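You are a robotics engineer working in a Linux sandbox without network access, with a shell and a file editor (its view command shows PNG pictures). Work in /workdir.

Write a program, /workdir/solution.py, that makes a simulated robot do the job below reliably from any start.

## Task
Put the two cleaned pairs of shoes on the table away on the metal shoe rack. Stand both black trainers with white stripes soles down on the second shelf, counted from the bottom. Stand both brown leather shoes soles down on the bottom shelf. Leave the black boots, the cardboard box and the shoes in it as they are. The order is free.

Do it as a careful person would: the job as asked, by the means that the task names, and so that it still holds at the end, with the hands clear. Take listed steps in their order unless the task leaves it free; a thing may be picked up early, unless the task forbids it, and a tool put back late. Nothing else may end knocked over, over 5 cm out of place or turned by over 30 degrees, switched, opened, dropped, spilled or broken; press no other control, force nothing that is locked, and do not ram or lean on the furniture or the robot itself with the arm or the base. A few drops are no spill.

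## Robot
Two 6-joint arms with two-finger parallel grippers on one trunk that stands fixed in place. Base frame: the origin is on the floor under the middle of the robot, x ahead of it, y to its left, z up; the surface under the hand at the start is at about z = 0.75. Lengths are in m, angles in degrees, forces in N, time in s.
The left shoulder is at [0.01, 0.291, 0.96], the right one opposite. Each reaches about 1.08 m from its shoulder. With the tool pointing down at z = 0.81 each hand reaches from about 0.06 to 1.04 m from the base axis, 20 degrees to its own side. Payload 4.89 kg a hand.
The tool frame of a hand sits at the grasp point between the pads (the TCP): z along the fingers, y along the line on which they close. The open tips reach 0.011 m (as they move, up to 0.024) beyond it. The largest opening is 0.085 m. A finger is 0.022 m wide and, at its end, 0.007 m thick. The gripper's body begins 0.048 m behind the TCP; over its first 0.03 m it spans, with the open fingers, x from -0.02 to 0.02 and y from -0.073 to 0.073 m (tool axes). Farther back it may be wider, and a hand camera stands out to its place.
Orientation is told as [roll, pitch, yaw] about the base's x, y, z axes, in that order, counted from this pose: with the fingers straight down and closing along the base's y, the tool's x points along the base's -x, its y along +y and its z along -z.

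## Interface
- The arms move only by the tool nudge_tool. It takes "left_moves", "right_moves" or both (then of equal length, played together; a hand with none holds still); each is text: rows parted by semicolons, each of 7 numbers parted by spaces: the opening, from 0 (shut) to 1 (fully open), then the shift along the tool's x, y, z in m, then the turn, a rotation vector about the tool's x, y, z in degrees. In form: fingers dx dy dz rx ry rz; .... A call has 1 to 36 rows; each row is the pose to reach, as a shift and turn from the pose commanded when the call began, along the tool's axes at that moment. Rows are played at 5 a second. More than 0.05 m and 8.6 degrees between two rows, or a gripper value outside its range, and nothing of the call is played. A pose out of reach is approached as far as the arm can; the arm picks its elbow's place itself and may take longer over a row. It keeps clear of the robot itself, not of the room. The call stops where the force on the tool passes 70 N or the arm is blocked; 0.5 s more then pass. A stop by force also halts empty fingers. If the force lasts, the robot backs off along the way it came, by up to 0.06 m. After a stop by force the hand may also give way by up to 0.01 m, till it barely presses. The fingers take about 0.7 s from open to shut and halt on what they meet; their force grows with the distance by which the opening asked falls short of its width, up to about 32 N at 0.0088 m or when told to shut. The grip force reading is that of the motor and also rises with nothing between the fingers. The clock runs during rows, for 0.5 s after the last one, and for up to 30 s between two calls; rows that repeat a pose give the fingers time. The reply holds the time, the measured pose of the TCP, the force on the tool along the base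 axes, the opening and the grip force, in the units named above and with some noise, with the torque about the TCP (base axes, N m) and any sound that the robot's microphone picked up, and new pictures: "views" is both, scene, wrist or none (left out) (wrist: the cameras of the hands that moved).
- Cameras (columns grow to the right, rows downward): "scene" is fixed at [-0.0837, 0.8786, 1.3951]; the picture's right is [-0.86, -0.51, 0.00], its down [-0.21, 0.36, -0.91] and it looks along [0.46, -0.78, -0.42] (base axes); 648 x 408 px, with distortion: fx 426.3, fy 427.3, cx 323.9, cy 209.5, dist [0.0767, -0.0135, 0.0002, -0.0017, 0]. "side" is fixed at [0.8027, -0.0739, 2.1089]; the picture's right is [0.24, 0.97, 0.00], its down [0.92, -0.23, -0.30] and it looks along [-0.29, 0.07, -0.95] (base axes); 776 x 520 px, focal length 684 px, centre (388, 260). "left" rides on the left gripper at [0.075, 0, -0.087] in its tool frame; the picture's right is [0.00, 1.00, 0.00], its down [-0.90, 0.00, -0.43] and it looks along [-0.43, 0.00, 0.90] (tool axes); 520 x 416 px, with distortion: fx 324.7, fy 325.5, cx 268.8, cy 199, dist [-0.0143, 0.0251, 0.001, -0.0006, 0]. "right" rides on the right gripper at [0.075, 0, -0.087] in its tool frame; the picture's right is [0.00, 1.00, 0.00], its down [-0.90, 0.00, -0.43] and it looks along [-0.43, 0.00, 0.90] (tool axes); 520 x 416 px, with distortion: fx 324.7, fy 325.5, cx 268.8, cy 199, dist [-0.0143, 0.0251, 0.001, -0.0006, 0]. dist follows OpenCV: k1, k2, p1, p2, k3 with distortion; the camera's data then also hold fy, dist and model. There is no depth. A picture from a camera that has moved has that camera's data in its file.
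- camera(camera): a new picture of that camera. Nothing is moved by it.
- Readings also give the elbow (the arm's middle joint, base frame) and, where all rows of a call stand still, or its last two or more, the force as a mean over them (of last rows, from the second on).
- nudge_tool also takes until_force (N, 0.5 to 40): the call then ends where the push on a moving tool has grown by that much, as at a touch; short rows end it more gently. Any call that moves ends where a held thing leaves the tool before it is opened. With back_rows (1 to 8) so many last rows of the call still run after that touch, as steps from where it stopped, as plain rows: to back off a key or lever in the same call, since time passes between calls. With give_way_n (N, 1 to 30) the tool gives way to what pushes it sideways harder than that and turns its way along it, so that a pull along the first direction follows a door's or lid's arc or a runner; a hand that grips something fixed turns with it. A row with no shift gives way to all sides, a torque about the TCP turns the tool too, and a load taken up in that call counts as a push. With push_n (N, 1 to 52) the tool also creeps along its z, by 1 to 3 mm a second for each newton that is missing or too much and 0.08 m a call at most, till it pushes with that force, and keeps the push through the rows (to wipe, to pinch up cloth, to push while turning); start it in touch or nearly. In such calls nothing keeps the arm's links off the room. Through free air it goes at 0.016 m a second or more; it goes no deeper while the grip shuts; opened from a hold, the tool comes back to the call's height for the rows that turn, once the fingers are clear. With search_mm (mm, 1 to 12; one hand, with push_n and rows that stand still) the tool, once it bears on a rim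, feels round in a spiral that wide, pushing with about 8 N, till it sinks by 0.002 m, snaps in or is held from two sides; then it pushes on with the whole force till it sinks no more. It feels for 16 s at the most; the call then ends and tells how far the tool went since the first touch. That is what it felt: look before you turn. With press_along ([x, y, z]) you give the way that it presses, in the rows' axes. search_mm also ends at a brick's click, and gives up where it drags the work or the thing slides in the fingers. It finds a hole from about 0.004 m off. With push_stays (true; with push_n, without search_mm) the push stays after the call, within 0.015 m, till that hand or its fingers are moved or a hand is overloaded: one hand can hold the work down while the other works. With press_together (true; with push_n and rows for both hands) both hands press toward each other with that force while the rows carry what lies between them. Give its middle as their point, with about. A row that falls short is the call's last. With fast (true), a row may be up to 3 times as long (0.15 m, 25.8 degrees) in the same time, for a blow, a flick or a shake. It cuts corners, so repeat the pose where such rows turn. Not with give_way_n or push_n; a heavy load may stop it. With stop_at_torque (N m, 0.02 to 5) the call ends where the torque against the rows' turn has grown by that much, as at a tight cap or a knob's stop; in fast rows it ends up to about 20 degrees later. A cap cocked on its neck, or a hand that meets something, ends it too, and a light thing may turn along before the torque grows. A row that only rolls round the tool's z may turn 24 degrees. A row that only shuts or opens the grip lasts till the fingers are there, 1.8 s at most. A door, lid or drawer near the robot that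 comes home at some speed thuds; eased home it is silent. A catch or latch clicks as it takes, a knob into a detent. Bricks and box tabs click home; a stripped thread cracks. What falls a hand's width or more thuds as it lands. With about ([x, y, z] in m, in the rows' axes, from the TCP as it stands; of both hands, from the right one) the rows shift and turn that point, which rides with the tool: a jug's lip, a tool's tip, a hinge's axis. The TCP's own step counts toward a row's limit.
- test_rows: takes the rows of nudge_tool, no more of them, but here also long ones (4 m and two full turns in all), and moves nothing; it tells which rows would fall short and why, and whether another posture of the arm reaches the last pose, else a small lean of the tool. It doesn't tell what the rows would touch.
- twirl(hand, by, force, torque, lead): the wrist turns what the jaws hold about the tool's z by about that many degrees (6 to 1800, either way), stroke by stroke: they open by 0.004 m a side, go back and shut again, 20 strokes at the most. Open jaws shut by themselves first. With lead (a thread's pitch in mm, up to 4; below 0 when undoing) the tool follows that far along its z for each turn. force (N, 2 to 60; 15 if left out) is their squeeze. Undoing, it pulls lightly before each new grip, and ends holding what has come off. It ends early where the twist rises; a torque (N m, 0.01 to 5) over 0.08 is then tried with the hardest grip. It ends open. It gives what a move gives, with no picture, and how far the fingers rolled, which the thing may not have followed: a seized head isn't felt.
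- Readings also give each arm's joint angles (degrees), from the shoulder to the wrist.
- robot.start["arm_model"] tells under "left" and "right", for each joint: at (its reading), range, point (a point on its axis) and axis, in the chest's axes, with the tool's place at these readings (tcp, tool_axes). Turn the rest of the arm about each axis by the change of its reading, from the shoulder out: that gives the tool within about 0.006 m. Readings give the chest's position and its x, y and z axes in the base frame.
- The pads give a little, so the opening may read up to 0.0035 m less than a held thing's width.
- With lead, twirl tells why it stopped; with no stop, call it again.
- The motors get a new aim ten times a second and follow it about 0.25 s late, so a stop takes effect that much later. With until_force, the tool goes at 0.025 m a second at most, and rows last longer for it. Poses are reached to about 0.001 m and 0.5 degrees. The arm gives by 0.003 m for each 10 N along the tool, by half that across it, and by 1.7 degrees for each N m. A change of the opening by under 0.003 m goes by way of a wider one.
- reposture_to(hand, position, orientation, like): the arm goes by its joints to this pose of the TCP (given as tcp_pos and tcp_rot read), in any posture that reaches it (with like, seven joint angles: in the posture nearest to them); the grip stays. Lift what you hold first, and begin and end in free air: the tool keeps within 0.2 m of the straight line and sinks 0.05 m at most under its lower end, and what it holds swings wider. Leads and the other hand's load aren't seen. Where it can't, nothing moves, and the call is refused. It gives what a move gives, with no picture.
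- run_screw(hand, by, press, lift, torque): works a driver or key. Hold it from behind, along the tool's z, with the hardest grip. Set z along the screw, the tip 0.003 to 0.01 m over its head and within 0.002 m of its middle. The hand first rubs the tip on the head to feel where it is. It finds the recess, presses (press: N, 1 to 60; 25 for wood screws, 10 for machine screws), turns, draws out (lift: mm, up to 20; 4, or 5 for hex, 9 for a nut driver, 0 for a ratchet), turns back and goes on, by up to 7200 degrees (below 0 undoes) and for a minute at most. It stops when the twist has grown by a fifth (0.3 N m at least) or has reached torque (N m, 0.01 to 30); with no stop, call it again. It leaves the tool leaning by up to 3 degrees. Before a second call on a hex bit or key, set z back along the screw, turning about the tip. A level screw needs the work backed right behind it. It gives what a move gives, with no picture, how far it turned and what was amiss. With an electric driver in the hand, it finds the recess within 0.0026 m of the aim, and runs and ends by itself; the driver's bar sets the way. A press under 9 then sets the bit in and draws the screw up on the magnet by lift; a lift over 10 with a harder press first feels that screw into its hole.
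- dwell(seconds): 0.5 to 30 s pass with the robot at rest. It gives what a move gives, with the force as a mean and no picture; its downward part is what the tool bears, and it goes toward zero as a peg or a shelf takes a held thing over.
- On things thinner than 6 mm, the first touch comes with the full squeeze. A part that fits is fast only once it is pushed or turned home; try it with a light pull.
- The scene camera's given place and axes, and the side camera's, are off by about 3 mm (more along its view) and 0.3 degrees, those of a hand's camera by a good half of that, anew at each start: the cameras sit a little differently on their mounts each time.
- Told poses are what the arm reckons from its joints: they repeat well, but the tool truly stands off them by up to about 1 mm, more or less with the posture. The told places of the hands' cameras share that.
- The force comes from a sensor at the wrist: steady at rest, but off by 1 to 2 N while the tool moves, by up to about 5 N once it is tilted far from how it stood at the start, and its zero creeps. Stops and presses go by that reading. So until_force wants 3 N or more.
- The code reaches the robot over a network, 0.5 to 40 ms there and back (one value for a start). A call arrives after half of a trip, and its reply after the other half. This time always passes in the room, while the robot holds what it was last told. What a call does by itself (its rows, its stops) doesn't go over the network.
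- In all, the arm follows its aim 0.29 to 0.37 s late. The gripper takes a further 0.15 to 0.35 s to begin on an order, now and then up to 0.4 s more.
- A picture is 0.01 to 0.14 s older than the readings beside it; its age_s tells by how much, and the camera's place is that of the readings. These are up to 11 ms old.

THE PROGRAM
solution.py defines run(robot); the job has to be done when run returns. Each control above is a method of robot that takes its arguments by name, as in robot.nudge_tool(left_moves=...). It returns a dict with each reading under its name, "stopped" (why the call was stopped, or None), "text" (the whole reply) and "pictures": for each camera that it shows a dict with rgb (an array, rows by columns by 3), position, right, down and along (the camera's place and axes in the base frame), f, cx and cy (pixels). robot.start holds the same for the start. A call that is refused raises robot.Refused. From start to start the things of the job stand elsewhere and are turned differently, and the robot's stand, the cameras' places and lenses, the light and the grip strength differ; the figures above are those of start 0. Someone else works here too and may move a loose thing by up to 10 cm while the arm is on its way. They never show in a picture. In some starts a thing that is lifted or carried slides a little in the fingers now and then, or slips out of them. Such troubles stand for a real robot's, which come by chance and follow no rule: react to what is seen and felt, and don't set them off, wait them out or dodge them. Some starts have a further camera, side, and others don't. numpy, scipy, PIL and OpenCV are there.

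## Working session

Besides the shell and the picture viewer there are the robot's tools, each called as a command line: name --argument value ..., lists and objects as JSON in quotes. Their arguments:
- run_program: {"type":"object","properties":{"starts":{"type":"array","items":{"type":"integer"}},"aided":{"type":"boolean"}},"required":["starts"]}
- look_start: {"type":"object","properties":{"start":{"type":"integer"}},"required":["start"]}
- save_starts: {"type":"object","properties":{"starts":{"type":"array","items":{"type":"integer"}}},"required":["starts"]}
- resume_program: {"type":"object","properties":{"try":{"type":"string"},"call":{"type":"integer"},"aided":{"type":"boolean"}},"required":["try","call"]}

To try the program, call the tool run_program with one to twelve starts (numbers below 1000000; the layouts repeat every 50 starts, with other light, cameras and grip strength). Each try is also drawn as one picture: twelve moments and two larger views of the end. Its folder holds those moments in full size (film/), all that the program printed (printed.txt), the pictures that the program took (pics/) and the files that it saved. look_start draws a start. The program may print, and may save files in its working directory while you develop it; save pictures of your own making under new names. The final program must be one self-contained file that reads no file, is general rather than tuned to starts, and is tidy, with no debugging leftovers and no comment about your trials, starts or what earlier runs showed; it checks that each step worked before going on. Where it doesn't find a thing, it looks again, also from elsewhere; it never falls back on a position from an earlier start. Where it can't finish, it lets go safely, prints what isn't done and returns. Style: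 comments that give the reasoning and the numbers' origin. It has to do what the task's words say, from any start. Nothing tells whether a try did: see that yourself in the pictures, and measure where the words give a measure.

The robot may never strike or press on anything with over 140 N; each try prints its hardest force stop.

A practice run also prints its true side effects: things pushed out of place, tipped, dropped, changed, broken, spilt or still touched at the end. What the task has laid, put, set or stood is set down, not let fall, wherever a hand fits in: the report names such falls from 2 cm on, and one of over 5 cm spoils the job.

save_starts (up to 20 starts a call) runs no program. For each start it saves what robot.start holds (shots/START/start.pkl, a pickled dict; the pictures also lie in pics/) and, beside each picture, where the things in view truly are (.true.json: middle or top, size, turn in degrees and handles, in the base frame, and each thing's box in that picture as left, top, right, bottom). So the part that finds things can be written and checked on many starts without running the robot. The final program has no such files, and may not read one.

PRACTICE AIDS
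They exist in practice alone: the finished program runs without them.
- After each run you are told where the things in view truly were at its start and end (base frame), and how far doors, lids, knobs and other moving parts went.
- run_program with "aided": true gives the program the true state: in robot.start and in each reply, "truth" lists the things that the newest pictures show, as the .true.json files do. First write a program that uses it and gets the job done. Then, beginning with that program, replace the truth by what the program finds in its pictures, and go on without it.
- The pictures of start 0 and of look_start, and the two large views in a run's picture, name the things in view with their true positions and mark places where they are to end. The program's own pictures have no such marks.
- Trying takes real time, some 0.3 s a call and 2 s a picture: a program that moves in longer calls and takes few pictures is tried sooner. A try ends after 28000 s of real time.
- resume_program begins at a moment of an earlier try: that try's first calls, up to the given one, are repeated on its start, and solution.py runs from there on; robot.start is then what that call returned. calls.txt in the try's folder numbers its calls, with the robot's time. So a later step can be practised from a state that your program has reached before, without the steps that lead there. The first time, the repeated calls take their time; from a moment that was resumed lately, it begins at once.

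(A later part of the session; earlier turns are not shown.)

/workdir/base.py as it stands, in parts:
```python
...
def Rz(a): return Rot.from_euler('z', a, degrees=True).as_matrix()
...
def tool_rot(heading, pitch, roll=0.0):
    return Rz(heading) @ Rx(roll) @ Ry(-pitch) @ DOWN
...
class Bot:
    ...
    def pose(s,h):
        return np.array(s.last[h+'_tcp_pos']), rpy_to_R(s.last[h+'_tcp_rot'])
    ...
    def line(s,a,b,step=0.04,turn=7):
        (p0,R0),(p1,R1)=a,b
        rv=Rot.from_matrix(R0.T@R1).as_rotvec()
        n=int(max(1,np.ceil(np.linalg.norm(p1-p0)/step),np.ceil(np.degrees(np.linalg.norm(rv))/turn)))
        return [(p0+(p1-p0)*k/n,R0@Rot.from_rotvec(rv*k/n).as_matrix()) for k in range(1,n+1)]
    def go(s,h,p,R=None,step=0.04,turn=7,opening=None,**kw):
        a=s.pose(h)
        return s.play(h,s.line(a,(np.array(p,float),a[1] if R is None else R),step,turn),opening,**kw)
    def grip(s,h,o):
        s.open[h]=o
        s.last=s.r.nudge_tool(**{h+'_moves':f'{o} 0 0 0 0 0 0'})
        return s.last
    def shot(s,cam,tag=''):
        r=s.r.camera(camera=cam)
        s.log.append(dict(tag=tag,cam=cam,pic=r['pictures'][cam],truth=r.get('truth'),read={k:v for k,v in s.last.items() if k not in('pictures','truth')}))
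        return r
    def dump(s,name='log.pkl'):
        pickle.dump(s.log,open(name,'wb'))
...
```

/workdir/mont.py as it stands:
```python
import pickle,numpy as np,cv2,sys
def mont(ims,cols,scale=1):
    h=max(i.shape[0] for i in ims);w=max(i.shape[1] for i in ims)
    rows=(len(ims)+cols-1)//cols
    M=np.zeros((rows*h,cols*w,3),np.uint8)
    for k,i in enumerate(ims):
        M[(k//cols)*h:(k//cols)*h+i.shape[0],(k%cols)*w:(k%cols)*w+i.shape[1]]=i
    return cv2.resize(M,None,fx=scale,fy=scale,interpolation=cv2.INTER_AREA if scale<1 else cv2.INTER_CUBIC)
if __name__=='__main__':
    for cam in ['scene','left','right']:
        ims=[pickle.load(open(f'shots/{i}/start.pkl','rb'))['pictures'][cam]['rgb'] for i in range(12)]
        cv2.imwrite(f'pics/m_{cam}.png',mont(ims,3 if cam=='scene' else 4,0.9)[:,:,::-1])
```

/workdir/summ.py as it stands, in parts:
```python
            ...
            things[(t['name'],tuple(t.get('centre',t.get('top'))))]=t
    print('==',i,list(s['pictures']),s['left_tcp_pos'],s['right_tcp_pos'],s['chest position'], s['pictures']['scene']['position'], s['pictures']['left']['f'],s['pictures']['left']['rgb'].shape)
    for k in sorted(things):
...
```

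run_program --starts '[1]' --aided true

```text
start 1: the program ran to its end; ended at 63 s after 62 calls; force stops 0; side effects: none; picture: runs/005_start1/film.png
truly, at the start (base frame, m): black trainer middle [0.773, 0.135, 0.811], turned -76.0 degrees; second rack shelf top [0.998, -0.027, 1.046], turned -90.0 degrees; black trainer middle [0.53, 0.296, 0.811], turned 38.0 degrees; leather shoe middle [0.525, 0.009, 0.792], turned -84.0 degrees; bottom rack shelf top [0.998, -0.027, 0.871], turned -90.0 degrees; leather shoe middle [0.695, -0.252, 0.792], turned 0.0 degrees
truly, at the end (base frame, m): black trainer middle [0.773, 0.135, 0.811], turned -76.0 degrees; second rack shelf top [0.998, -0.027, 1.046], turned -90.0 degrees; black trainer middle [0.53, 0.296, 0.811], turned 38.0 degrees; leather shoe middle [0.525, 0.009, 0.792], turned -84.0 degrees; bottom rack shelf top [0.998, -0.027, 0.871], turned -90.0 degrees; leather shoe middle [0.695, -0.252, 0.792], turned 0.0 degrees
truly, parts that move: front box flap turns from -245 (shut) to 0 (open) degrees: 0.1 at the start, 0.1 to 0.1 on the way, 0.1 at the end; right box flap turns from -255 (shut) to 0 (open) degrees: 0.1 at the start, 0.1 to 0.1 on the way, 0.1 at the end; scrubber handle turns from 0 (shut) to 80 (open) degrees: 14.9 at the start, 14.9 to 14.9 on the way, 14.9 at the end
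38 -25 [0.552 0.314 1.029] [0.552, 0.3137, 1.029] [-9. 12. 92. 81. 78. 27.]
38 -5 [0.5   0.273 0.998] [0.5009, 0.2729, 0.9974] [  0.  -1. 112. 107.  87.  38.]
38 25 [0.43  0.218 0.954] [0.4298, 0.2186, 0.9546] [ 22.  -6. 132. 139. 112.  58.]
38 45 [0.375 0.175 0.912] [0.3748, 0.1754, 0.9122] [ 43.   5. 138. 153. 134.  77.]
80 25 [0.508 0.171 0.954] [0.5087, 0.1709, 0.9522] [ 25.  13. 106. 112. 114. 107.]
128 30 [0.631 0.167 0.959] [0.6299, 0.1672, 0.9593] [ 18.  36.  68.  78. 106. 150.]
128 0 [0.563 0.253 0.994] [0.5632, 0.2532, 0.9939] [  4.   7. 105. 112.  90. 132.]
128 -25 [0.512 0.318 1.029] [0.5131, 0.318, 1.0299] [-17. -13. 124. 121.  67. 113.]
60 -10 [0.519 0.278 1.   ] [0.518, 0.2784, 1.0004] [ -3.   1. 110. 105.  82.  56.]
0 0 [0.476 0.296 0.994] [0.4767, 0.296, 0.994] [ -1.  -7. 119. 112.  90.  -1.]
-52 -25 [0.548 0.274 1.029] [0.5477, 0.2729, 1.0292] [  9.  14.  89.  84. 107. -40.]
-52 0 [0.497 0.339 0.994] [0.4974, 0.3381, 0.9937] [ -7.  -5. 117. 112.  90. -59.]
-52 25 [0.452 0.396 0.954] [0.4512, 0.3959, 0.9543] [-33. -19. 138. 122.  65. -85.]
-52 45 [0.409 0.451 0.912] [0.409, 0.4507, 0.9112] [ -61.  -19.  147.  107.   49. -121.]
-100 15 [0.547 0.394 0.974] [0.5477, 0.3937, 0.9729] [ -20.    3.  111.  107.   77. -121.]
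-142 10 [0.597 0.348 0.982] [0.5973, 0.3488, 0.9821] [  -9.   12.   99.  102.   85. -151.]
-142 -25 [0.508 0.278 1.029] [0.5077, 0.2788, 1.0294] [  11.   -7.  122.  132.  108. -134.]
-60 -10 [0.515 0.321 1.029] [0.5148, 0.3205, 1.0292] [  0.   0. 106. 101.  99. -59.]
```

```bash
cd /workdir; python3 -c "
import pickle,cv2
from mont import mont
L=pickle.load(open('runs/005_start1/log.pkl','rb'))
cv2.imwrite('pics/a.png',mont([l['pic']['rgb'] for l in L[:18] if l['tag'] in ('38,-25','38,25','38,45','128,30','-52,45','-142,10')],3,1.1)[:,:,::-1])
print([(i,l['tag'],l['cam']) for i,l in enumerate(L)][18:])
cv2.imwrite('pics/b.png',mont([L[i]['pic']['rgb'] for i in (19,20,23,28,29,31)],3,0.9)[:,:,::-1])
"
```

```text
[(18, 'rack', 'left'), (19, 'rack', 'left'), (20, 'rack', 'left'), (21, 'rack', 'left'), (22, 'rack', 'left'), (23, '', 'scene'), (24, '', 'side'), (25, 'half', 'left'), (26, '', 'scene'), (27, '', 'side'), (28, 'gripper', 'right'), (29, 'gripper', 'right'), (30, 'shut', 'left'), (31, 'gripper', 'right')]
```

View /workdir/pics/a.png

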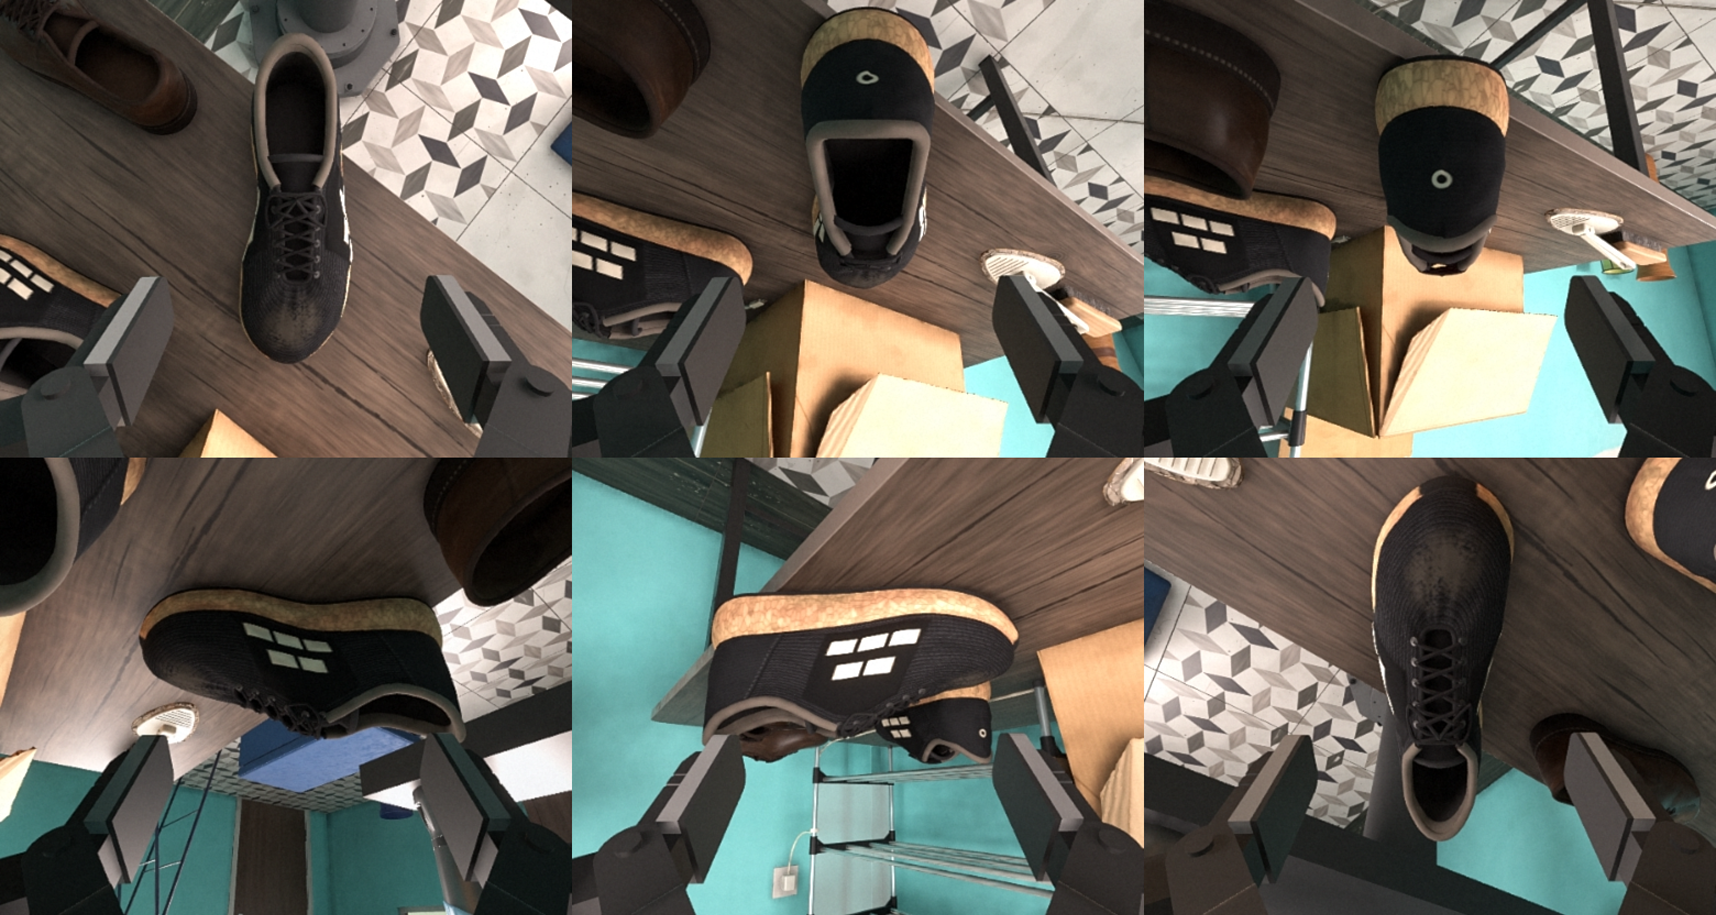

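View /workdir/pics/b.png

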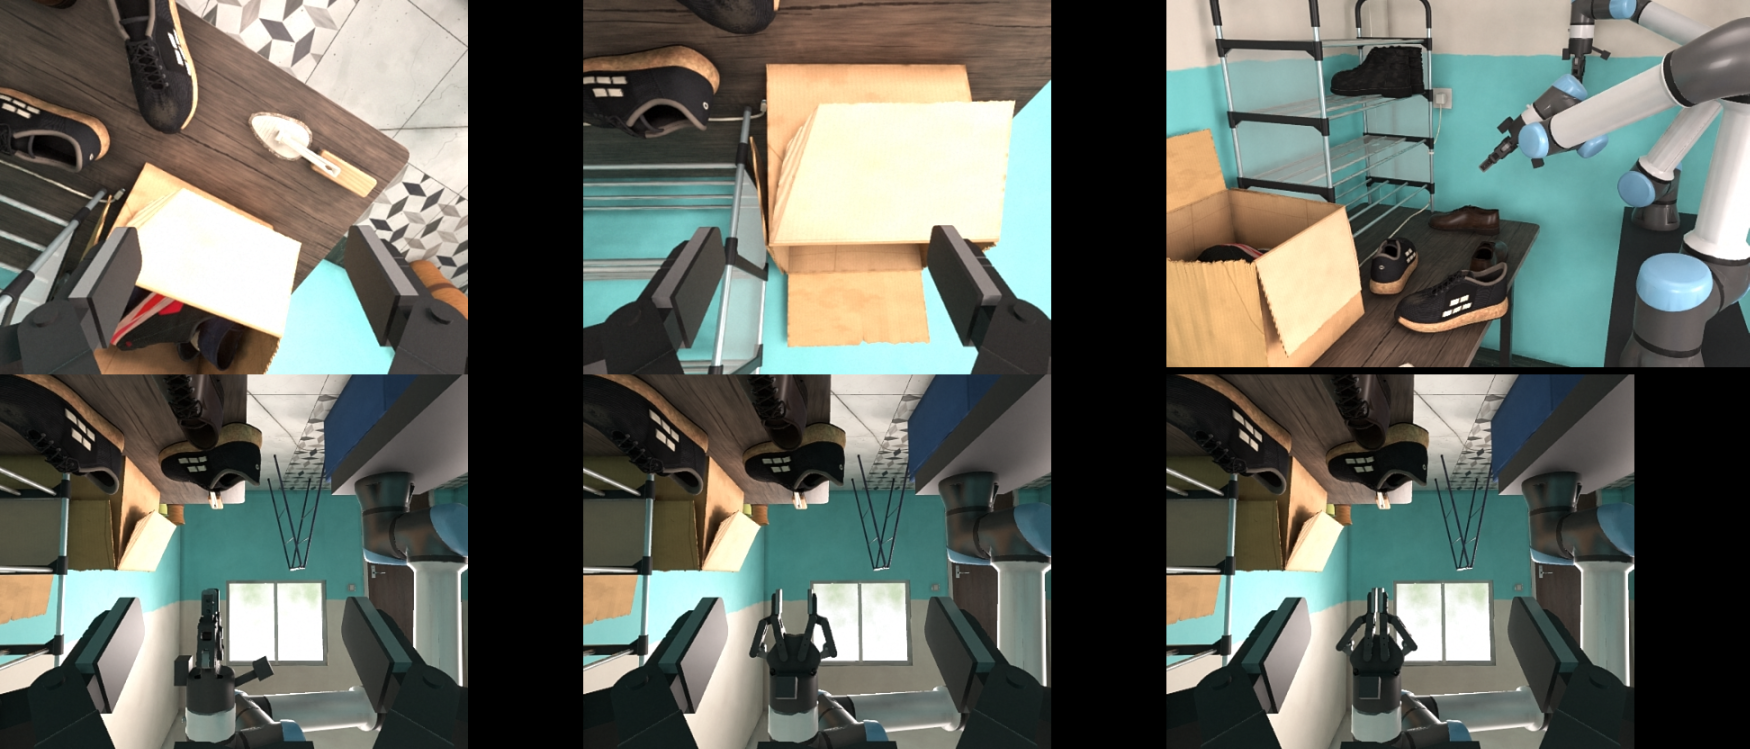

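```bash
cd /workdir; cat > viz.py <<'E'
import numpy as np,cv2,pickle
from base import Rz
from mont import mont
def proj(pic,P):
    P=np.asarray(P,float); d=P-pic['position']
    z=d@pic['along']; x=d@pic['right']/z; y=d@pic['down']/z
    if 'dist' in pic:
        k1,k2,p1,p2,_=pic['dist']; r2=x*x+y*y; k=1+k1*r2+k2*r2*r2
        x,y=x*k+2*p1*x*y+p2*(r2+2*x*x), y*k+p1*(r2+2*y*y)+2*p2*x*y
    return np.stack([pic['f']*x+pic['cx'],pic.get('fy',pic['f'])*y+pic['cy']],-1)
def ray(pic,uv):
    K=np.array([[pic['f'],0,pic['cx']],[0,pic.get('fy',pic['f']),pic['cy']],[0,0,1]])
    x,y=cv2.undistortPoints(np.array([[uv]],float),K,np.array(pic.get('dist',np.zeros(5))))[0,0]
    d=pic['along']+x*pic['right']+y*pic['down']; return d/np.linalg.norm(d)
def tri(obs):
    A=np.zeros((3,3));b=np.zeros(3)
    for pic,uv in obs:
        d=ray(pic,uv);M=np.eye(3)-np.outer(d,d);A+=M;b+=M@pic['position']
    p=np.linalg.solve(A,b); return p,[np.round(proj(pic,p)-uv,1) for pic,uv in obs]
def gam(im,g=0.6): return (255*(im/255.)**g).astype(np.uint8)
def rect(pic,o,u,v,ur,vr,res,step=0.02,g=0.6):
    us=np.arange(ur[0],ur[1],res); vs=np.arange(vr[1],vr[0],-res)
    P=np.array(o)+us[None,:,None]*np.array(u)+vs[:,None,None]*np.array(v)
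    uv=proj(pic,P).astype(np.float32)
    im=gam(cv2.remap(pic['rgb'],uv[...,0],uv[...,1],cv2.INTER_CUBIC),g)
    ov=im.copy()
    for a in np.arange(np.ceil(ur[0]/step),ur[1]/step):
        c=int(round((a*step-ur[0])/res)); cv2.line(ov,(c,0),(c,im.shape[0]),(0,255,0),1)
    for a in np.arange(np.ceil(vr[0]/step),vr[1]/step):
        c=int(round((vr[1]-a*step)/res)); cv2.line(ov,(0,c),(im.shape[1],c),(0,255,0),1)
    im=cv2.addWeighted(im,0.7,ov,0.3,0)
    for a in np.arange(np.ceil(ur[0]/step),ur[1]/step):
        c=int(round((a*step-ur[0])/res)); cv2.putText(im,f'{a*step*100:.0f}',(c+1,11),0,0.4,(255,255,0),1)
    for a in np.arange(np.ceil(vr[0]/step),vr[1]/step):
        c=int(round((vr[1]-a*step)/res)); cv2.putText(im,f'{a*step*100:.0f}',(1,c-1),0,0.4,(255,255,0),1)
    return im
def save(im,n='a'): cv2.imwrite(f'/workdir/pics/{n}.png',im[:,:,::-1])
def load(r): return pickle.load(open(f'/workdir/runs/{r}/log.pkl','rb'))
E
cat > t.py <<'E'
from viz import *
A={l['tag']:l['pic'] for l in load('004_start1')};B={l['tag']:l['pic'] for l in load('005_start1')}
ims=[]
for D,c,yaw,top,side,zr,ys in [(A,[0.525,0.009,0.75],-84,'-84,-25','0,42',0.068,-0.028),(B,[0.53,0.296,0.75],38,'38,-25','-52,45',0.10,0.03)]:
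    R=Rz(yaw);c=np.array(c)
    print(R.T@(D[top]['position']-c),R.T@(D[side]['position']-c))
    ims.append(rect(D[top],c+[0,0,0.02],R[:,0],R[:,1],(-.17,.17),(-.07,.07),0.0004))
    ims.append(rect(D[top],c+[0,0,zr],R[:,0],R[:,1],(-.17,.17),(-.07,.07),0.0004))
    ims.append(rect(D[side],c,R[:,0],R[:,2],(-.17,.17),(-.01,.13),0.0004))
    ims.append(rect(D[side],c+ys*R[:,1],R[:,0],R[:,2],(-.17,.17),(-.01,.13),0.0004))
save(mont(ims,2))
E
python3 t.py
```

```text
[-0.00121941 -0.00107844  0.3412    ] [-0.02857748 -0.27572328  0.1557    ]
[-1.65731038e-03  1.52716387e-04  3.89400000e-01] [2.58067805e-04 3.11215445e-01 1.68600000e-01]
```

View /workdir/pics/a.png

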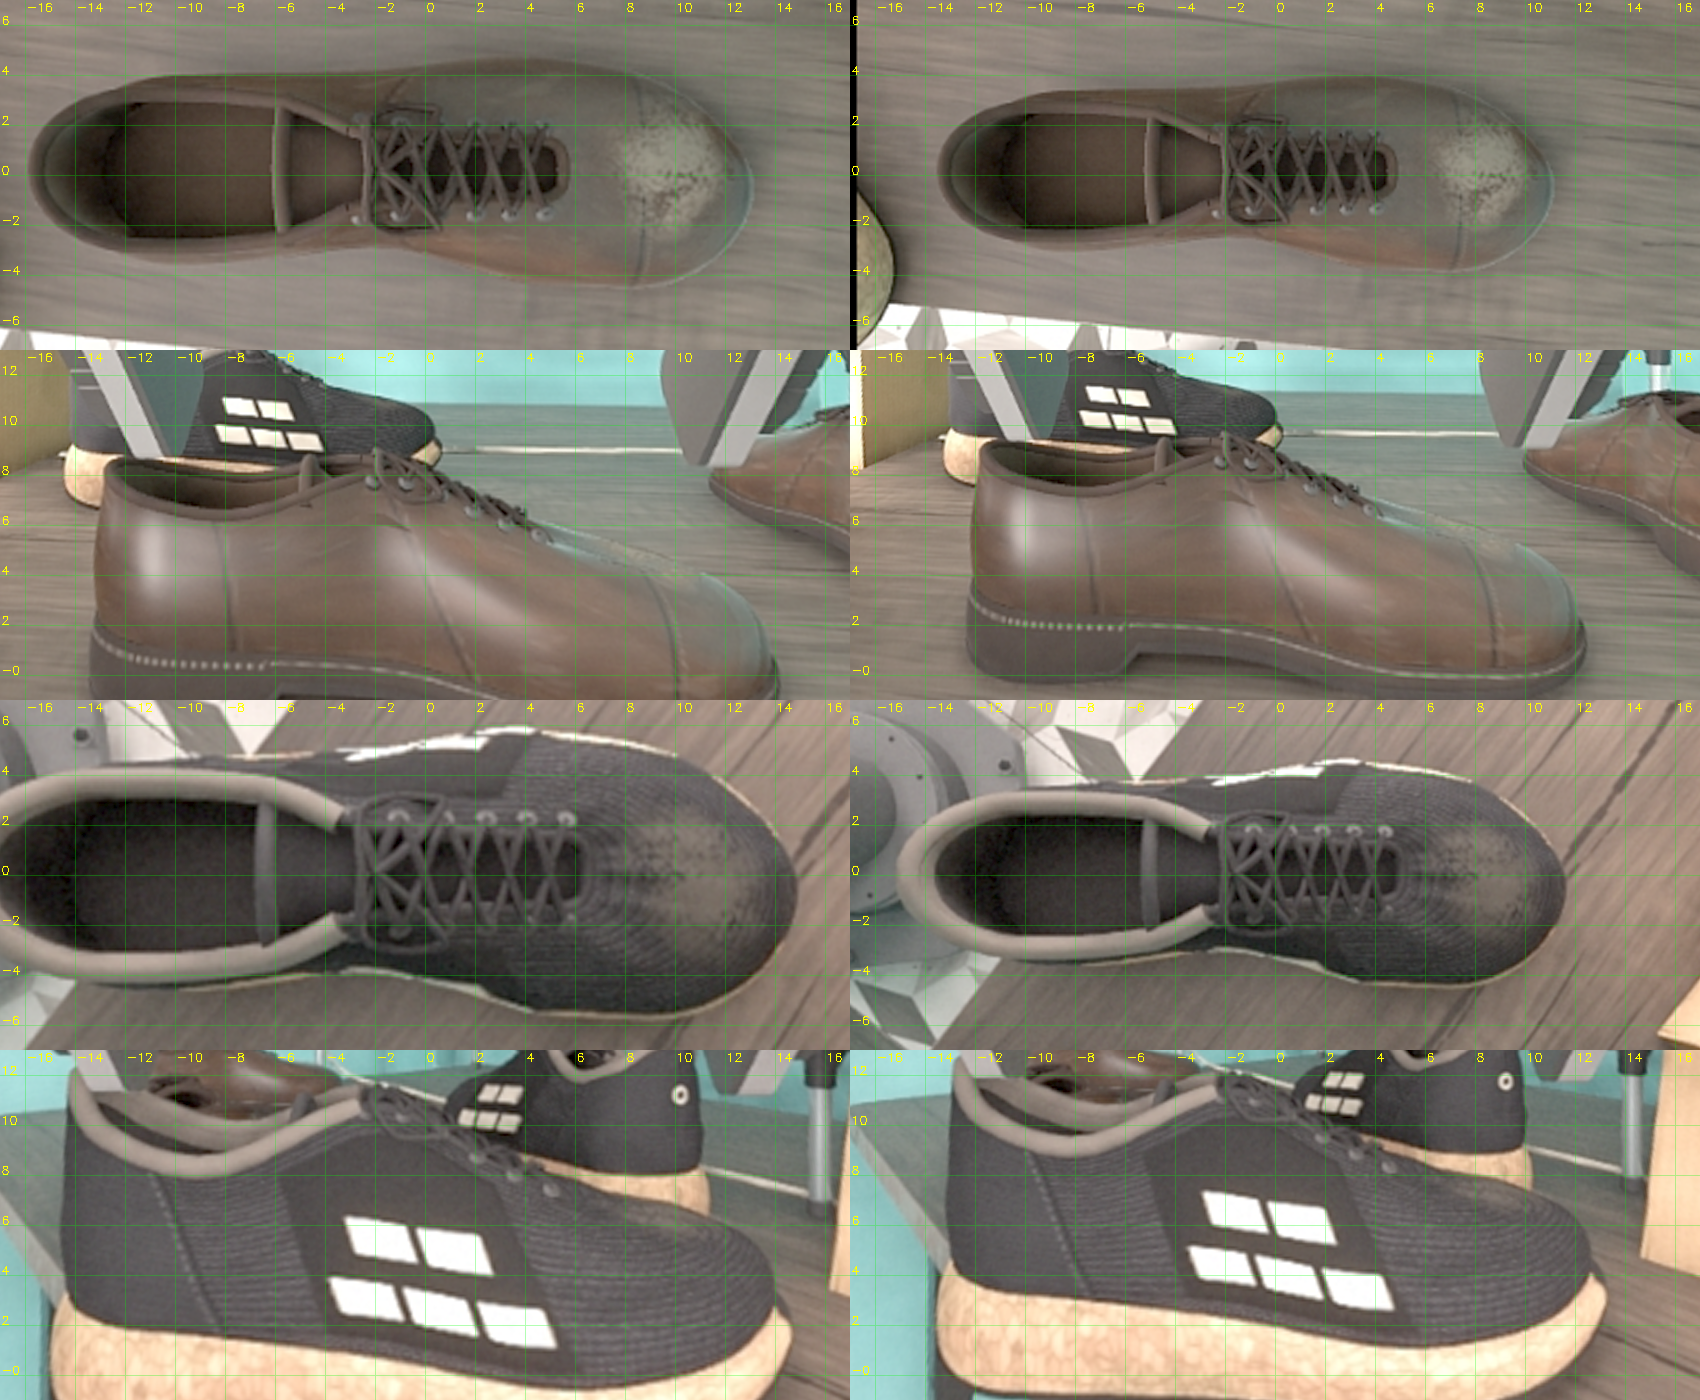

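```bash
cd /workdir
cat > t.py <<'E'
from viz import *
A=load('004_start1');B=load('005_start1')
c=np.array([0.998,-0.027,0])
ims=[rect(A[19]['pic'],c+[-0.135,0,0],[0,1,0],[0,0,1],(-.42,.42),(.72,1.28),0.001,0.05),
rect(A[21]['pic'],c+[-0.135,0,0],[0,1,0],[0,0,1],(-.42,.42),(.72,1.28),0.001,0.05),
rect(A[22]['pic'],c+[0,0,0.865],[0,1,0],[1,0,0],(-.42,.42),(-.28,.28),0.001,0.05),
rect(B[19]['pic'],c+[0,0,0.75],[0,1,0],[1,0,0],(.1,.94),(-.62,-.06),0.001,0.05),
]
save(mont(ims,2))
for i in (19,21,22): print(A[i]['pic']['position'])
ims=[rect(B[28]['pic'],[0.5,0.1,1.1],[1,0,0],[0,0,1],(-.13,.13),(-.04,.26),0.0005),
rect(B[29]['pic'],[0.5,0.1,1.1],[1,0,0],[0,0,1],(-.13,.13),(-.04,.26),0.0005),
rect(B[31]['pic'],[0.5,0.1,1.1],[1,0,0],[0,0,1],(-.13,.13),(-.04,.26),0.0005)]
save(mont(ims,3),'b')
E
python3 t.py
```

```text
[ 0.3866 -0.0298  0.979 ]
[ 0.3848 -0.1995  1.2092]
[0.3857 0.1003 1.2087]
```

View /workdir/pics/a.png

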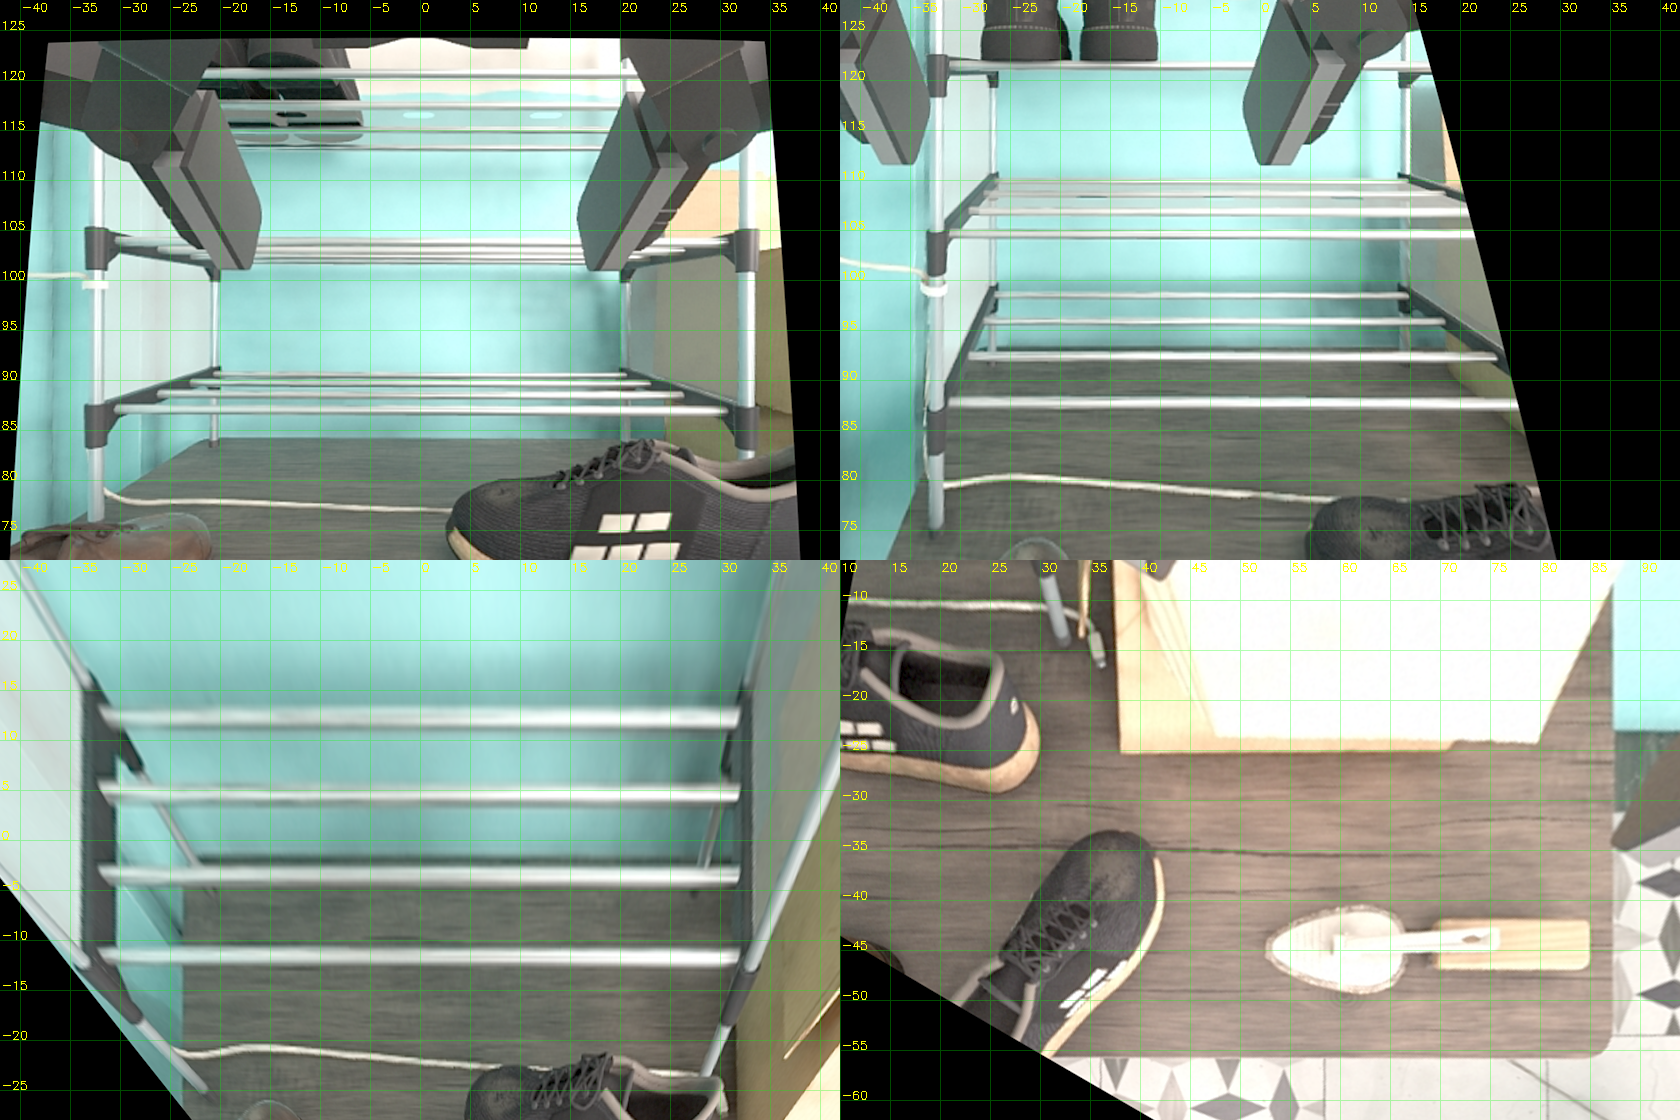

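View /workdir/pics/b.png

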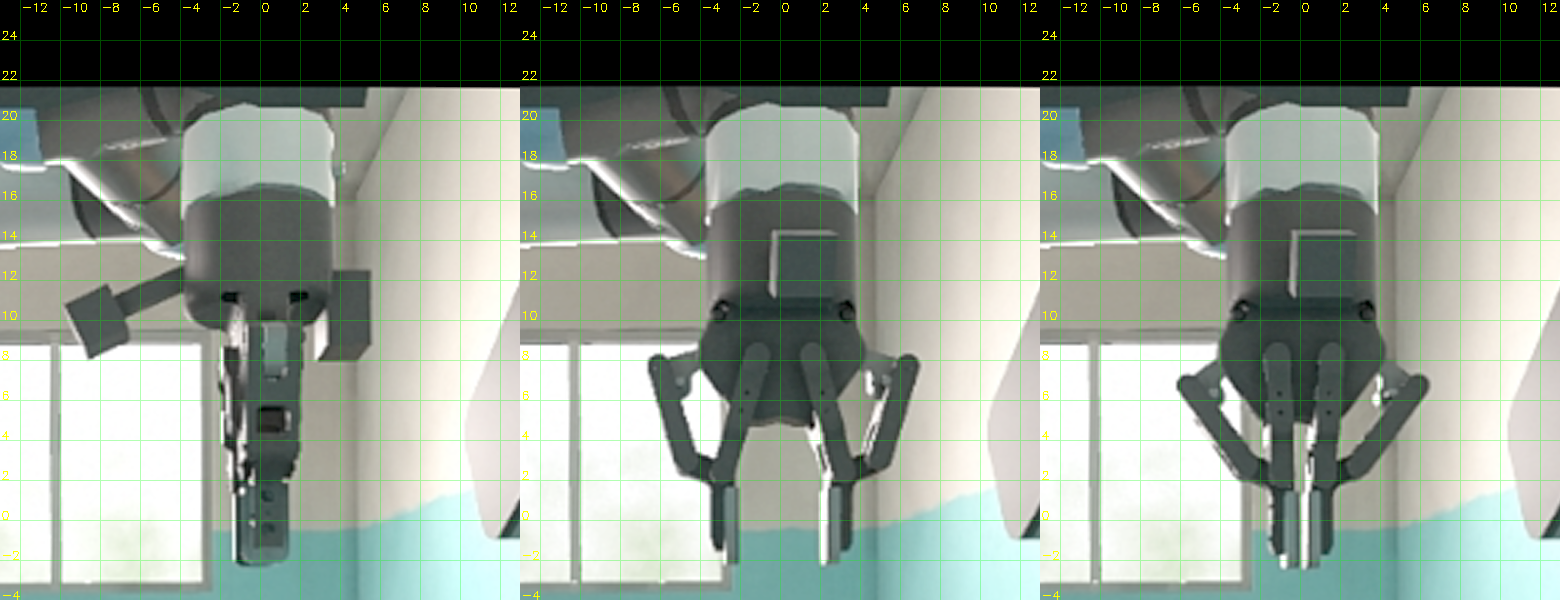

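```bash
cd /workdir
cat base.py > solution.py; cat >> solution.py <<'E'
def tr(b,name,near):
    t=b.r.camera(camera='scene')['truth']
    t=[x for x in t if x['name']==name]
    return min(t,key=lambda x:np.hypot(*(np.array(x['centre'][:2])-near[:2])))
def show(t): return (t['centre'],t['yaw'],t['tilt'],t['foot_top_z'])
def test(b,h,name,near,x,y,z,pitch,op):
    t=tr(b,name,near); c=np.array([*t['centre'][:2],0.75]); Rs=Rz(t['yaw'])
    R=tool_rot(t['yaw'],pitch); p=c+Rs@np.array([x,y,z])
    print('---',name,x,y,z,pitch,show(t))
    b.go(h,p-0.08*R[:,2]+[0,0,0.05],R,opening=op)
    b.go(h,p-0.06*R[:,2],R)
    r=b.go(h,p,R,step=0.01,until_force=6)
    print(' at',(Rs.T@(b.pose(h)[0]-c)).round(4))
    r=b.r.dwell(seconds=0.5); f0=np.array(r[h+'_contact_force']); m0=np.array(r[h+'_moment'])
    r=b.grip(h,0); print(' grip',r[h+'_opening'],r[h+'_grip_force'],r[h+'_contact_force'],r[h+'_moment'],show(tr(b,name,near)))
    p1=b.pose(h)[0]
    b.go(h,p1+[0,0,0.03],R,step=0.01)
    r=b.r.dwell(seconds=1); print(' lift',r[h+'_opening'],(r[h+'_contact_force']-f0).round(1),(Rs.T@(r[h+'_moment']-m0)).round(2),show(tr(b,name,near)))
    b.shot(h,name)
    b.go(h,p1+[0,0,0.15],R);b.go(h,p1+[0,0.1,0.15],R);b.go(h,p1+[0,0,0.15],R);b.go(h,p1+[0,0,0.05],R)
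    r=b.r.dwell(seconds=5); print(' later',r[h+'_opening'],(r[h+'_contact_force']-f0).round(1),(Rs.T@(r[h+'_moment']-m0)).round(2),show(tr(b,name,near)))
    b.go(h,p1,R,step=0.01)
    b.grip(h,op)
    b.go(h,p-0.08*R[:,2],R,step=0.02)
    b.go(h,p-0.08*R[:,2]+[0,0,0.05],R)
def run(robot):
    b=Bot(robot)
    n=np.array([0.695,-0.252]); h='right'
    test(b,h,'leather shoe',n,-0.08,0.026,0.065,0,0.45)
    test(b,h,'leather shoe',n,-0.075,0.026,0.063,45,0.45)
    test(b,h,'leather shoe',n,-0.075,-0.026,0.063,50,0.45)
    test(b,h,'leather shoe',n,-0.09,0,0.055,50,1)
    b.go(h,[0.4,-0.3,1.2],tool_rot(0,0))
    n=np.array([0.53,0.296]); h='left'
    test(b,h,'black trainer',n,-0.08,0.028,0.09,0,0.45)
    test(b,h,'black trainer',n,-0.075,0.028,0.092,38,0.45)
    test(b,h,'black trainer',n,-0.10,0,0.082,60,1)
    b.dump()
E
```

```text
(no output)
```

run_program --starts '[1]' --aided true

```text
start 1: the program ran to its end; ended at 194 s after 148 calls; force stops 0; side effects: none; picture: runs/006_start1/film.png
truly, at the start (base frame, m): black trainer middle [0.773, 0.135, 0.811], turned -76.0 degrees; second rack shelf top [0.998, -0.027, 1.046], turned -90.0 degrees; black trainer middle [0.53, 0.296, 0.811], turned 38.0 degrees; leather shoe middle [0.525, 0.009, 0.792], turned -84.0 degrees; bottom rack shelf top [0.998, -0.027, 0.871], turned -90.0 degrees; leather shoe middle [0.695, -0.252, 0.792], turned 0.0 degrees
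truly, at the end (base frame, m): black trainer middle [0.773, 0.135, 0.811], turned -76.0 degrees; second rack shelf top [0.998, -0.027, 1.046], turned -90.0 degrees; black trainer middle [0.541, 0.288, 0.811], turned 35.0 degrees; leather shoe middle [0.525, 0.009, 0.792], turned -84.0 degrees; bottom rack shelf top [0.998, -0.027, 0.871], turned -90.0 degrees; leather shoe middle [0.664, -0.174, 0.792], turned 20.0 degrees; white scrubber middle [0.55, 0.57, 0.76], turned -90.0 degrees; scrubber pad middle [0.55, 0.578, 0.74]
truly, parts that move: front box flap turns from -245 (shut) to 0 (open) degrees: 0.1 at the start, 0.1 to 0.1 on the way, 0.1 at the end; scrubber handle turns from 0 (shut) to 80 (open) degrees: 14.9 at the start, 14.9 to 14.9 on the way, 14.9 at the end
7 -1.2 -4.2] [0.2  0.22 0.03] ([0.665, -0.18, 0.847], 19.0, 7, [0.797, 0.897])
--- leather shoe -0.075 -0.026 0.063 50 ([0.664, -0.182, 0.792], 16.0, 0, [0.75, 0.834])
STOPPED stopped in row 5 (right hand): the force on the tool changed by as much as was asked; the commanded pose now lies on the row's line, as far along as the tool got
 at [-0.088  -0.0265  0.0743]
 grip 0.0112 34.5 [1.3, -2.4, 6.9] [-0.71, 0.24, -0.11] ([0.661, -0.177, 0.793], 20.0, 2, [0.75, 0.837])
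 lift 0.0085 [-0.2 -0.2 -4.2] [-0.1   0.2   0.01] ([0.663, -0.178, 0.828], 15.0, 10, [0.772, 0.884])
 later 0.0085 [-0.5 -0.1 -3.7] [-0.12  0.23  0.01] ([0.664, -0.178, 0.849], 15.0, 9, [0.794, 0.905])
--- leather shoe -0.09 0 0.055 50 ([0.662, -0.178, 0.792], 18.0, 0, [0.75, 0.834])
 at [-0.0898 -0.0001  0.0546]
 grip 0.0713 34.8 [0.8, 1.1, 1.5] [-0.26, 0.13, -0.25] ([0.662, -0.177, 0.792], 18.0, 0, [0.75, 0.834])
 lift 0.0713 [ 0.5 -0.1 -4.2] [ 0.02 -0.03 -0.02] ([0.66, -0.177, 0.807], 18.0, 10, [0.742, 0.872])
 later 0.0713 [ 0.  -0.1 -2.1] [-0.13 -0.18 -0.23] ([0.655, -0.179, 0.821], 19.0, 17, [0.74, 0.902])
--- black trainer -0.08 0.028 0.09 0 ([0.53, 0.296, 0.811], 38.0, 0, [0.75, 0.872])
 at [-0.0803  0.0285  0.0899]
 grip 0.0095 35.2 [-3.8, 0.0, 5.2] [0.32, 0.07, 0.18] ([0.534, 0.293, 0.816], 39.0, 5, [0.748, 0.883])
 lift 0.0092 [ 0.5  0.3 -2.9] [0.13 0.2  0.  ] ([0.534, 0.286, 0.829], 36.0, 13, [0.736, 0.922])
 later 0.0092 [-0.4  0.4 -0.8] [ 0.13 -0.13  0.05] ([0.529, 0.288, 0.838], 38.0, 19, [0.73, 0.946])
--- black trainer -0.075 0.028 0.092 38 ([0.534, 0.287, 0.811], 34.0, 0, [0.75, 0.872])
 at [-0.074   0.0274  0.0911]
 grip 0.0115 34.9 [-0.3, 1.2, 3.3] [0.17, 0.1, 0.08] ([0.537, 0.288, 0.815], 39.0, 5, [0.748, 0.882])
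 lift 0.0115 [ 0.2  0.  -3.9] [0.12 0.21 0.01] ([0.537, 0.288, 0.845], 39.0, 6, [0.777, 0.912])
 later 0.0115 [-0.1  0.  -3.2] [0.1  0.22 0.  ] ([0.537, 0.289, 0.866], 39.0, 6, [0.798, 0.933])
--- black trainer -0.1 0 0.082 60 ([0.538, 0.286, 0.811], 35.0, 0, [0.75, 0.872])
STOPPED stopped in row 6 (left hand): the force on the tool changed by as much as was asked; the commanded pose now lies on the row's line, as far along as the tool got
 at [-0.1003 -0.0002  0.083 ]
 grip 0.0769 34.7 [-0.7, 0.4, 0.6] [-0.1, 0.03, 0.13] ([0.541, 0.287, 0.811], 36.0, 0, [0.75, 0.872])
 lift 0.0763 [ 0.7  0.5 -2.4] [-0.05 -0.    0.01] ([0.538, 0.286, 0.823], 36.0, 10, [0.737, 0.908])
 later 0.0756 [ 0.3 -0.2 -0.7] [0.1  0.1  0.05] ([0.536, 0.283, 0.831], 35.0, 16, [0.733, 0.93])
```

```bash
cd /workdir; cat $(ls -d runs/* | tail -1)/printed.txt
```

```text
--- leather shoe -0.08 0.026 0.065 0 ([0.695, -0.252, 0.792], 0.0, 0, [0.75, 0.834])
STOPPED stopped in row 3 (right hand): the force on the tool changed by as much as was asked; the commanded pose now lies on the row's line, as far along as the tool got
 at [-0.0794  0.026   0.1083]
 grip 0.0 28.3 [-0.7, 0.5, 0.0] [-0.08, -0.1, 0.0] ([0.664, -0.183, 0.792], 16.0, 0, [0.75, 0.834])
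 lift 0.0 [-0.3  0.6 -2.2] [-0.03  0.04 -0.01] ([0.664, -0.183, 0.792], 16.0, 0, [0.75, 0.834])
 later 0.0 [ 0.1  0.5 -1.1] [-0.01  0.08  0.01] ([0.664, -0.183, 0.792], 16.0, 0, [0.75, 0.834])
--- leather shoe -0.075 0.026 0.063 45 ([0.664, -0.183, 0.792], 16.0, 0, [0.75, 0.834])
STOPPED stopped in row 7 (right hand): the force on the tool changed by as much as was asked; the commanded pose now lies on the row's line, as far along as the tool got
 at [-0.0813  0.0257  0.07  ]
 grip 0.0095 34.9 [0.9, 3.8, 7.7] [-0.05, 0.42, -0.18] ([0.665, -0.181, 0.796], 19.0, 6, [0.748, 0.844])
 lift 0.0095 [-0.1 -1.2 -4.9] [0.22 0.21 0.05] ([0.665, -0.181, 0.825], 19.0, 7, [0.775, 0.875])
 later 0.0095 [-0.7 -1.2 -4.2] [0.2  0.22 0.03] ([0.665, -0.18, 0.847], 19.0, 7, [0.797, 0.897])
--- leather shoe -0.075 -0.026 0.063 50 ([0.664, -0.182, 0.792], 16.0, 0, [0.75, 0.834])
STOPPED stopped in row 5 (right hand): the force on the tool changed by as much as was asked; the commanded pose now lies on the row's line, as far along as the tool got
 at [-0.088  -0.0265  0.0743]
 grip 0.0112 34.5 [1.3, -2.4, 6.9] [-0.71, 0.24, -0.11] ([0.661, -0.177, 0.793], 20.0, 2, [0.75, 0.837])
 lift 0.0085 [-0.2 -0.2 -4.2] [-0.1   0.2   0.01] ([0.663, -0.178, 0.828], 15.0, 10, [0.772, 0.884])
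 later 0.0085 [-0.5 -0.1 -3.7] [-0.12  0.23  0.01] ([0.664, -0.178, 0.849], 15.0, 9, [0.794, 0.905])
--- leather shoe -0.09 0 0.055 50 ([0.662, -0.178, 0.792], 18.0, 0, [0.75, 0.834])
 at [-0.0898 -0.0001  0.0546]
 grip 0.0713 34.8 [0.8, 1.1, 1.5] [-0.26, 0.13, -0.25] ([0.662, -0.177, 0.792], 18.0, 0, [0.75, 0.834])
 lift 0.0713 [ 0.5 -0.1 -4.2] [ 0.02 -0.03 -0.02] ([0.66, -0.177, 0.807], 18.0, 10, [0.742, 0.872])
 later 0.0713 [ 0.  -0.1 -2.1] [-0.13 -0.18 -0.23] ([0.655, -0.179, 0.821], 19.0, 17, [0.74, 0.902])
--- black trainer -0.08 0.028 0.09 0 ([0.53, 0.296, 0.811], 38.0, 0, [0.75, 0.872])
 at [-0.0803  0.0285  0.0899]
 grip 0.0095 35.2 [-3.8, 0.0, 5.2] [0.32, 0.07, 0.18] ([0.534, 0.293, 0.816], 39.0, 5, [0.748, 0.883])
 lift 0.0092 [ 0.5  0.3 -2.9] [0.13 0.2  0.  ] ([0.534, 0.286, 0.829], 36.0, 13, [0.736, 0.922])
 later 0.0092 [-0.4  0.4 -0.8] [ 0.13 -0.13  0.05] ([0.529, 0.288, 0.838], 38.0, 19, [0.73, 0.946])
--- black trainer -0.075 0.028 0.092 38 ([0.534, 0.287, 0.811], 34.0, 0, [0.75, 0.872])
 at [-0.074   0.0274  0.0911]
 grip 0.0115 34.9 [-0.3, 1.2, 3.3] [0.17, 0.1, 0.08] ([0.537, 0.288, 0.815], 39.0, 5, [0.748, 0.882])
 lift 0.0115 [ 0.2  0.  -3.9] [0.12 0.21 0.01] ([0.537, 0.288, 0.845], 39.0, 6, [0.777, 0.912])
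 later 0.0115 [-0.1  0.  -3.2] [0.1  0.22 0.  ] ([0.537, 0.289, 0.866], 39.0, 6, [0.798, 0.933])
--- black trainer -0.1 0 0.082 60 ([0.538, 0.286, 0.811], 35.0, 0, [0.75, 0.872])
STOPPED stopped in row 6 (left hand): the force on the tool changed by as much as was asked; the commanded pose now lies on the row's line, as far along as the tool got
 at [-0.1003 -0.0002  0.083 ]
 grip 0.0769 34.7 [-0.7, 0.4, 0.6] [-0.1, 0.03, 0.13] ([0.541, 0.287, 0.811], 36.0, 0, [0.75, 0.872])
 lift 0.0763 [ 0.7  0.5 -2.4] [-0.05 -0.    0.01] ([0.538, 0.286, 0.823], 36.0, 10, [0.737, 0.908])
 later 0.0756 [ 0.3 -0.2 -0.7] [0.1  0.1  0.05] ([0.536, 0.283, 0.831], 35.0, 16, [0.733, 0.93])
```

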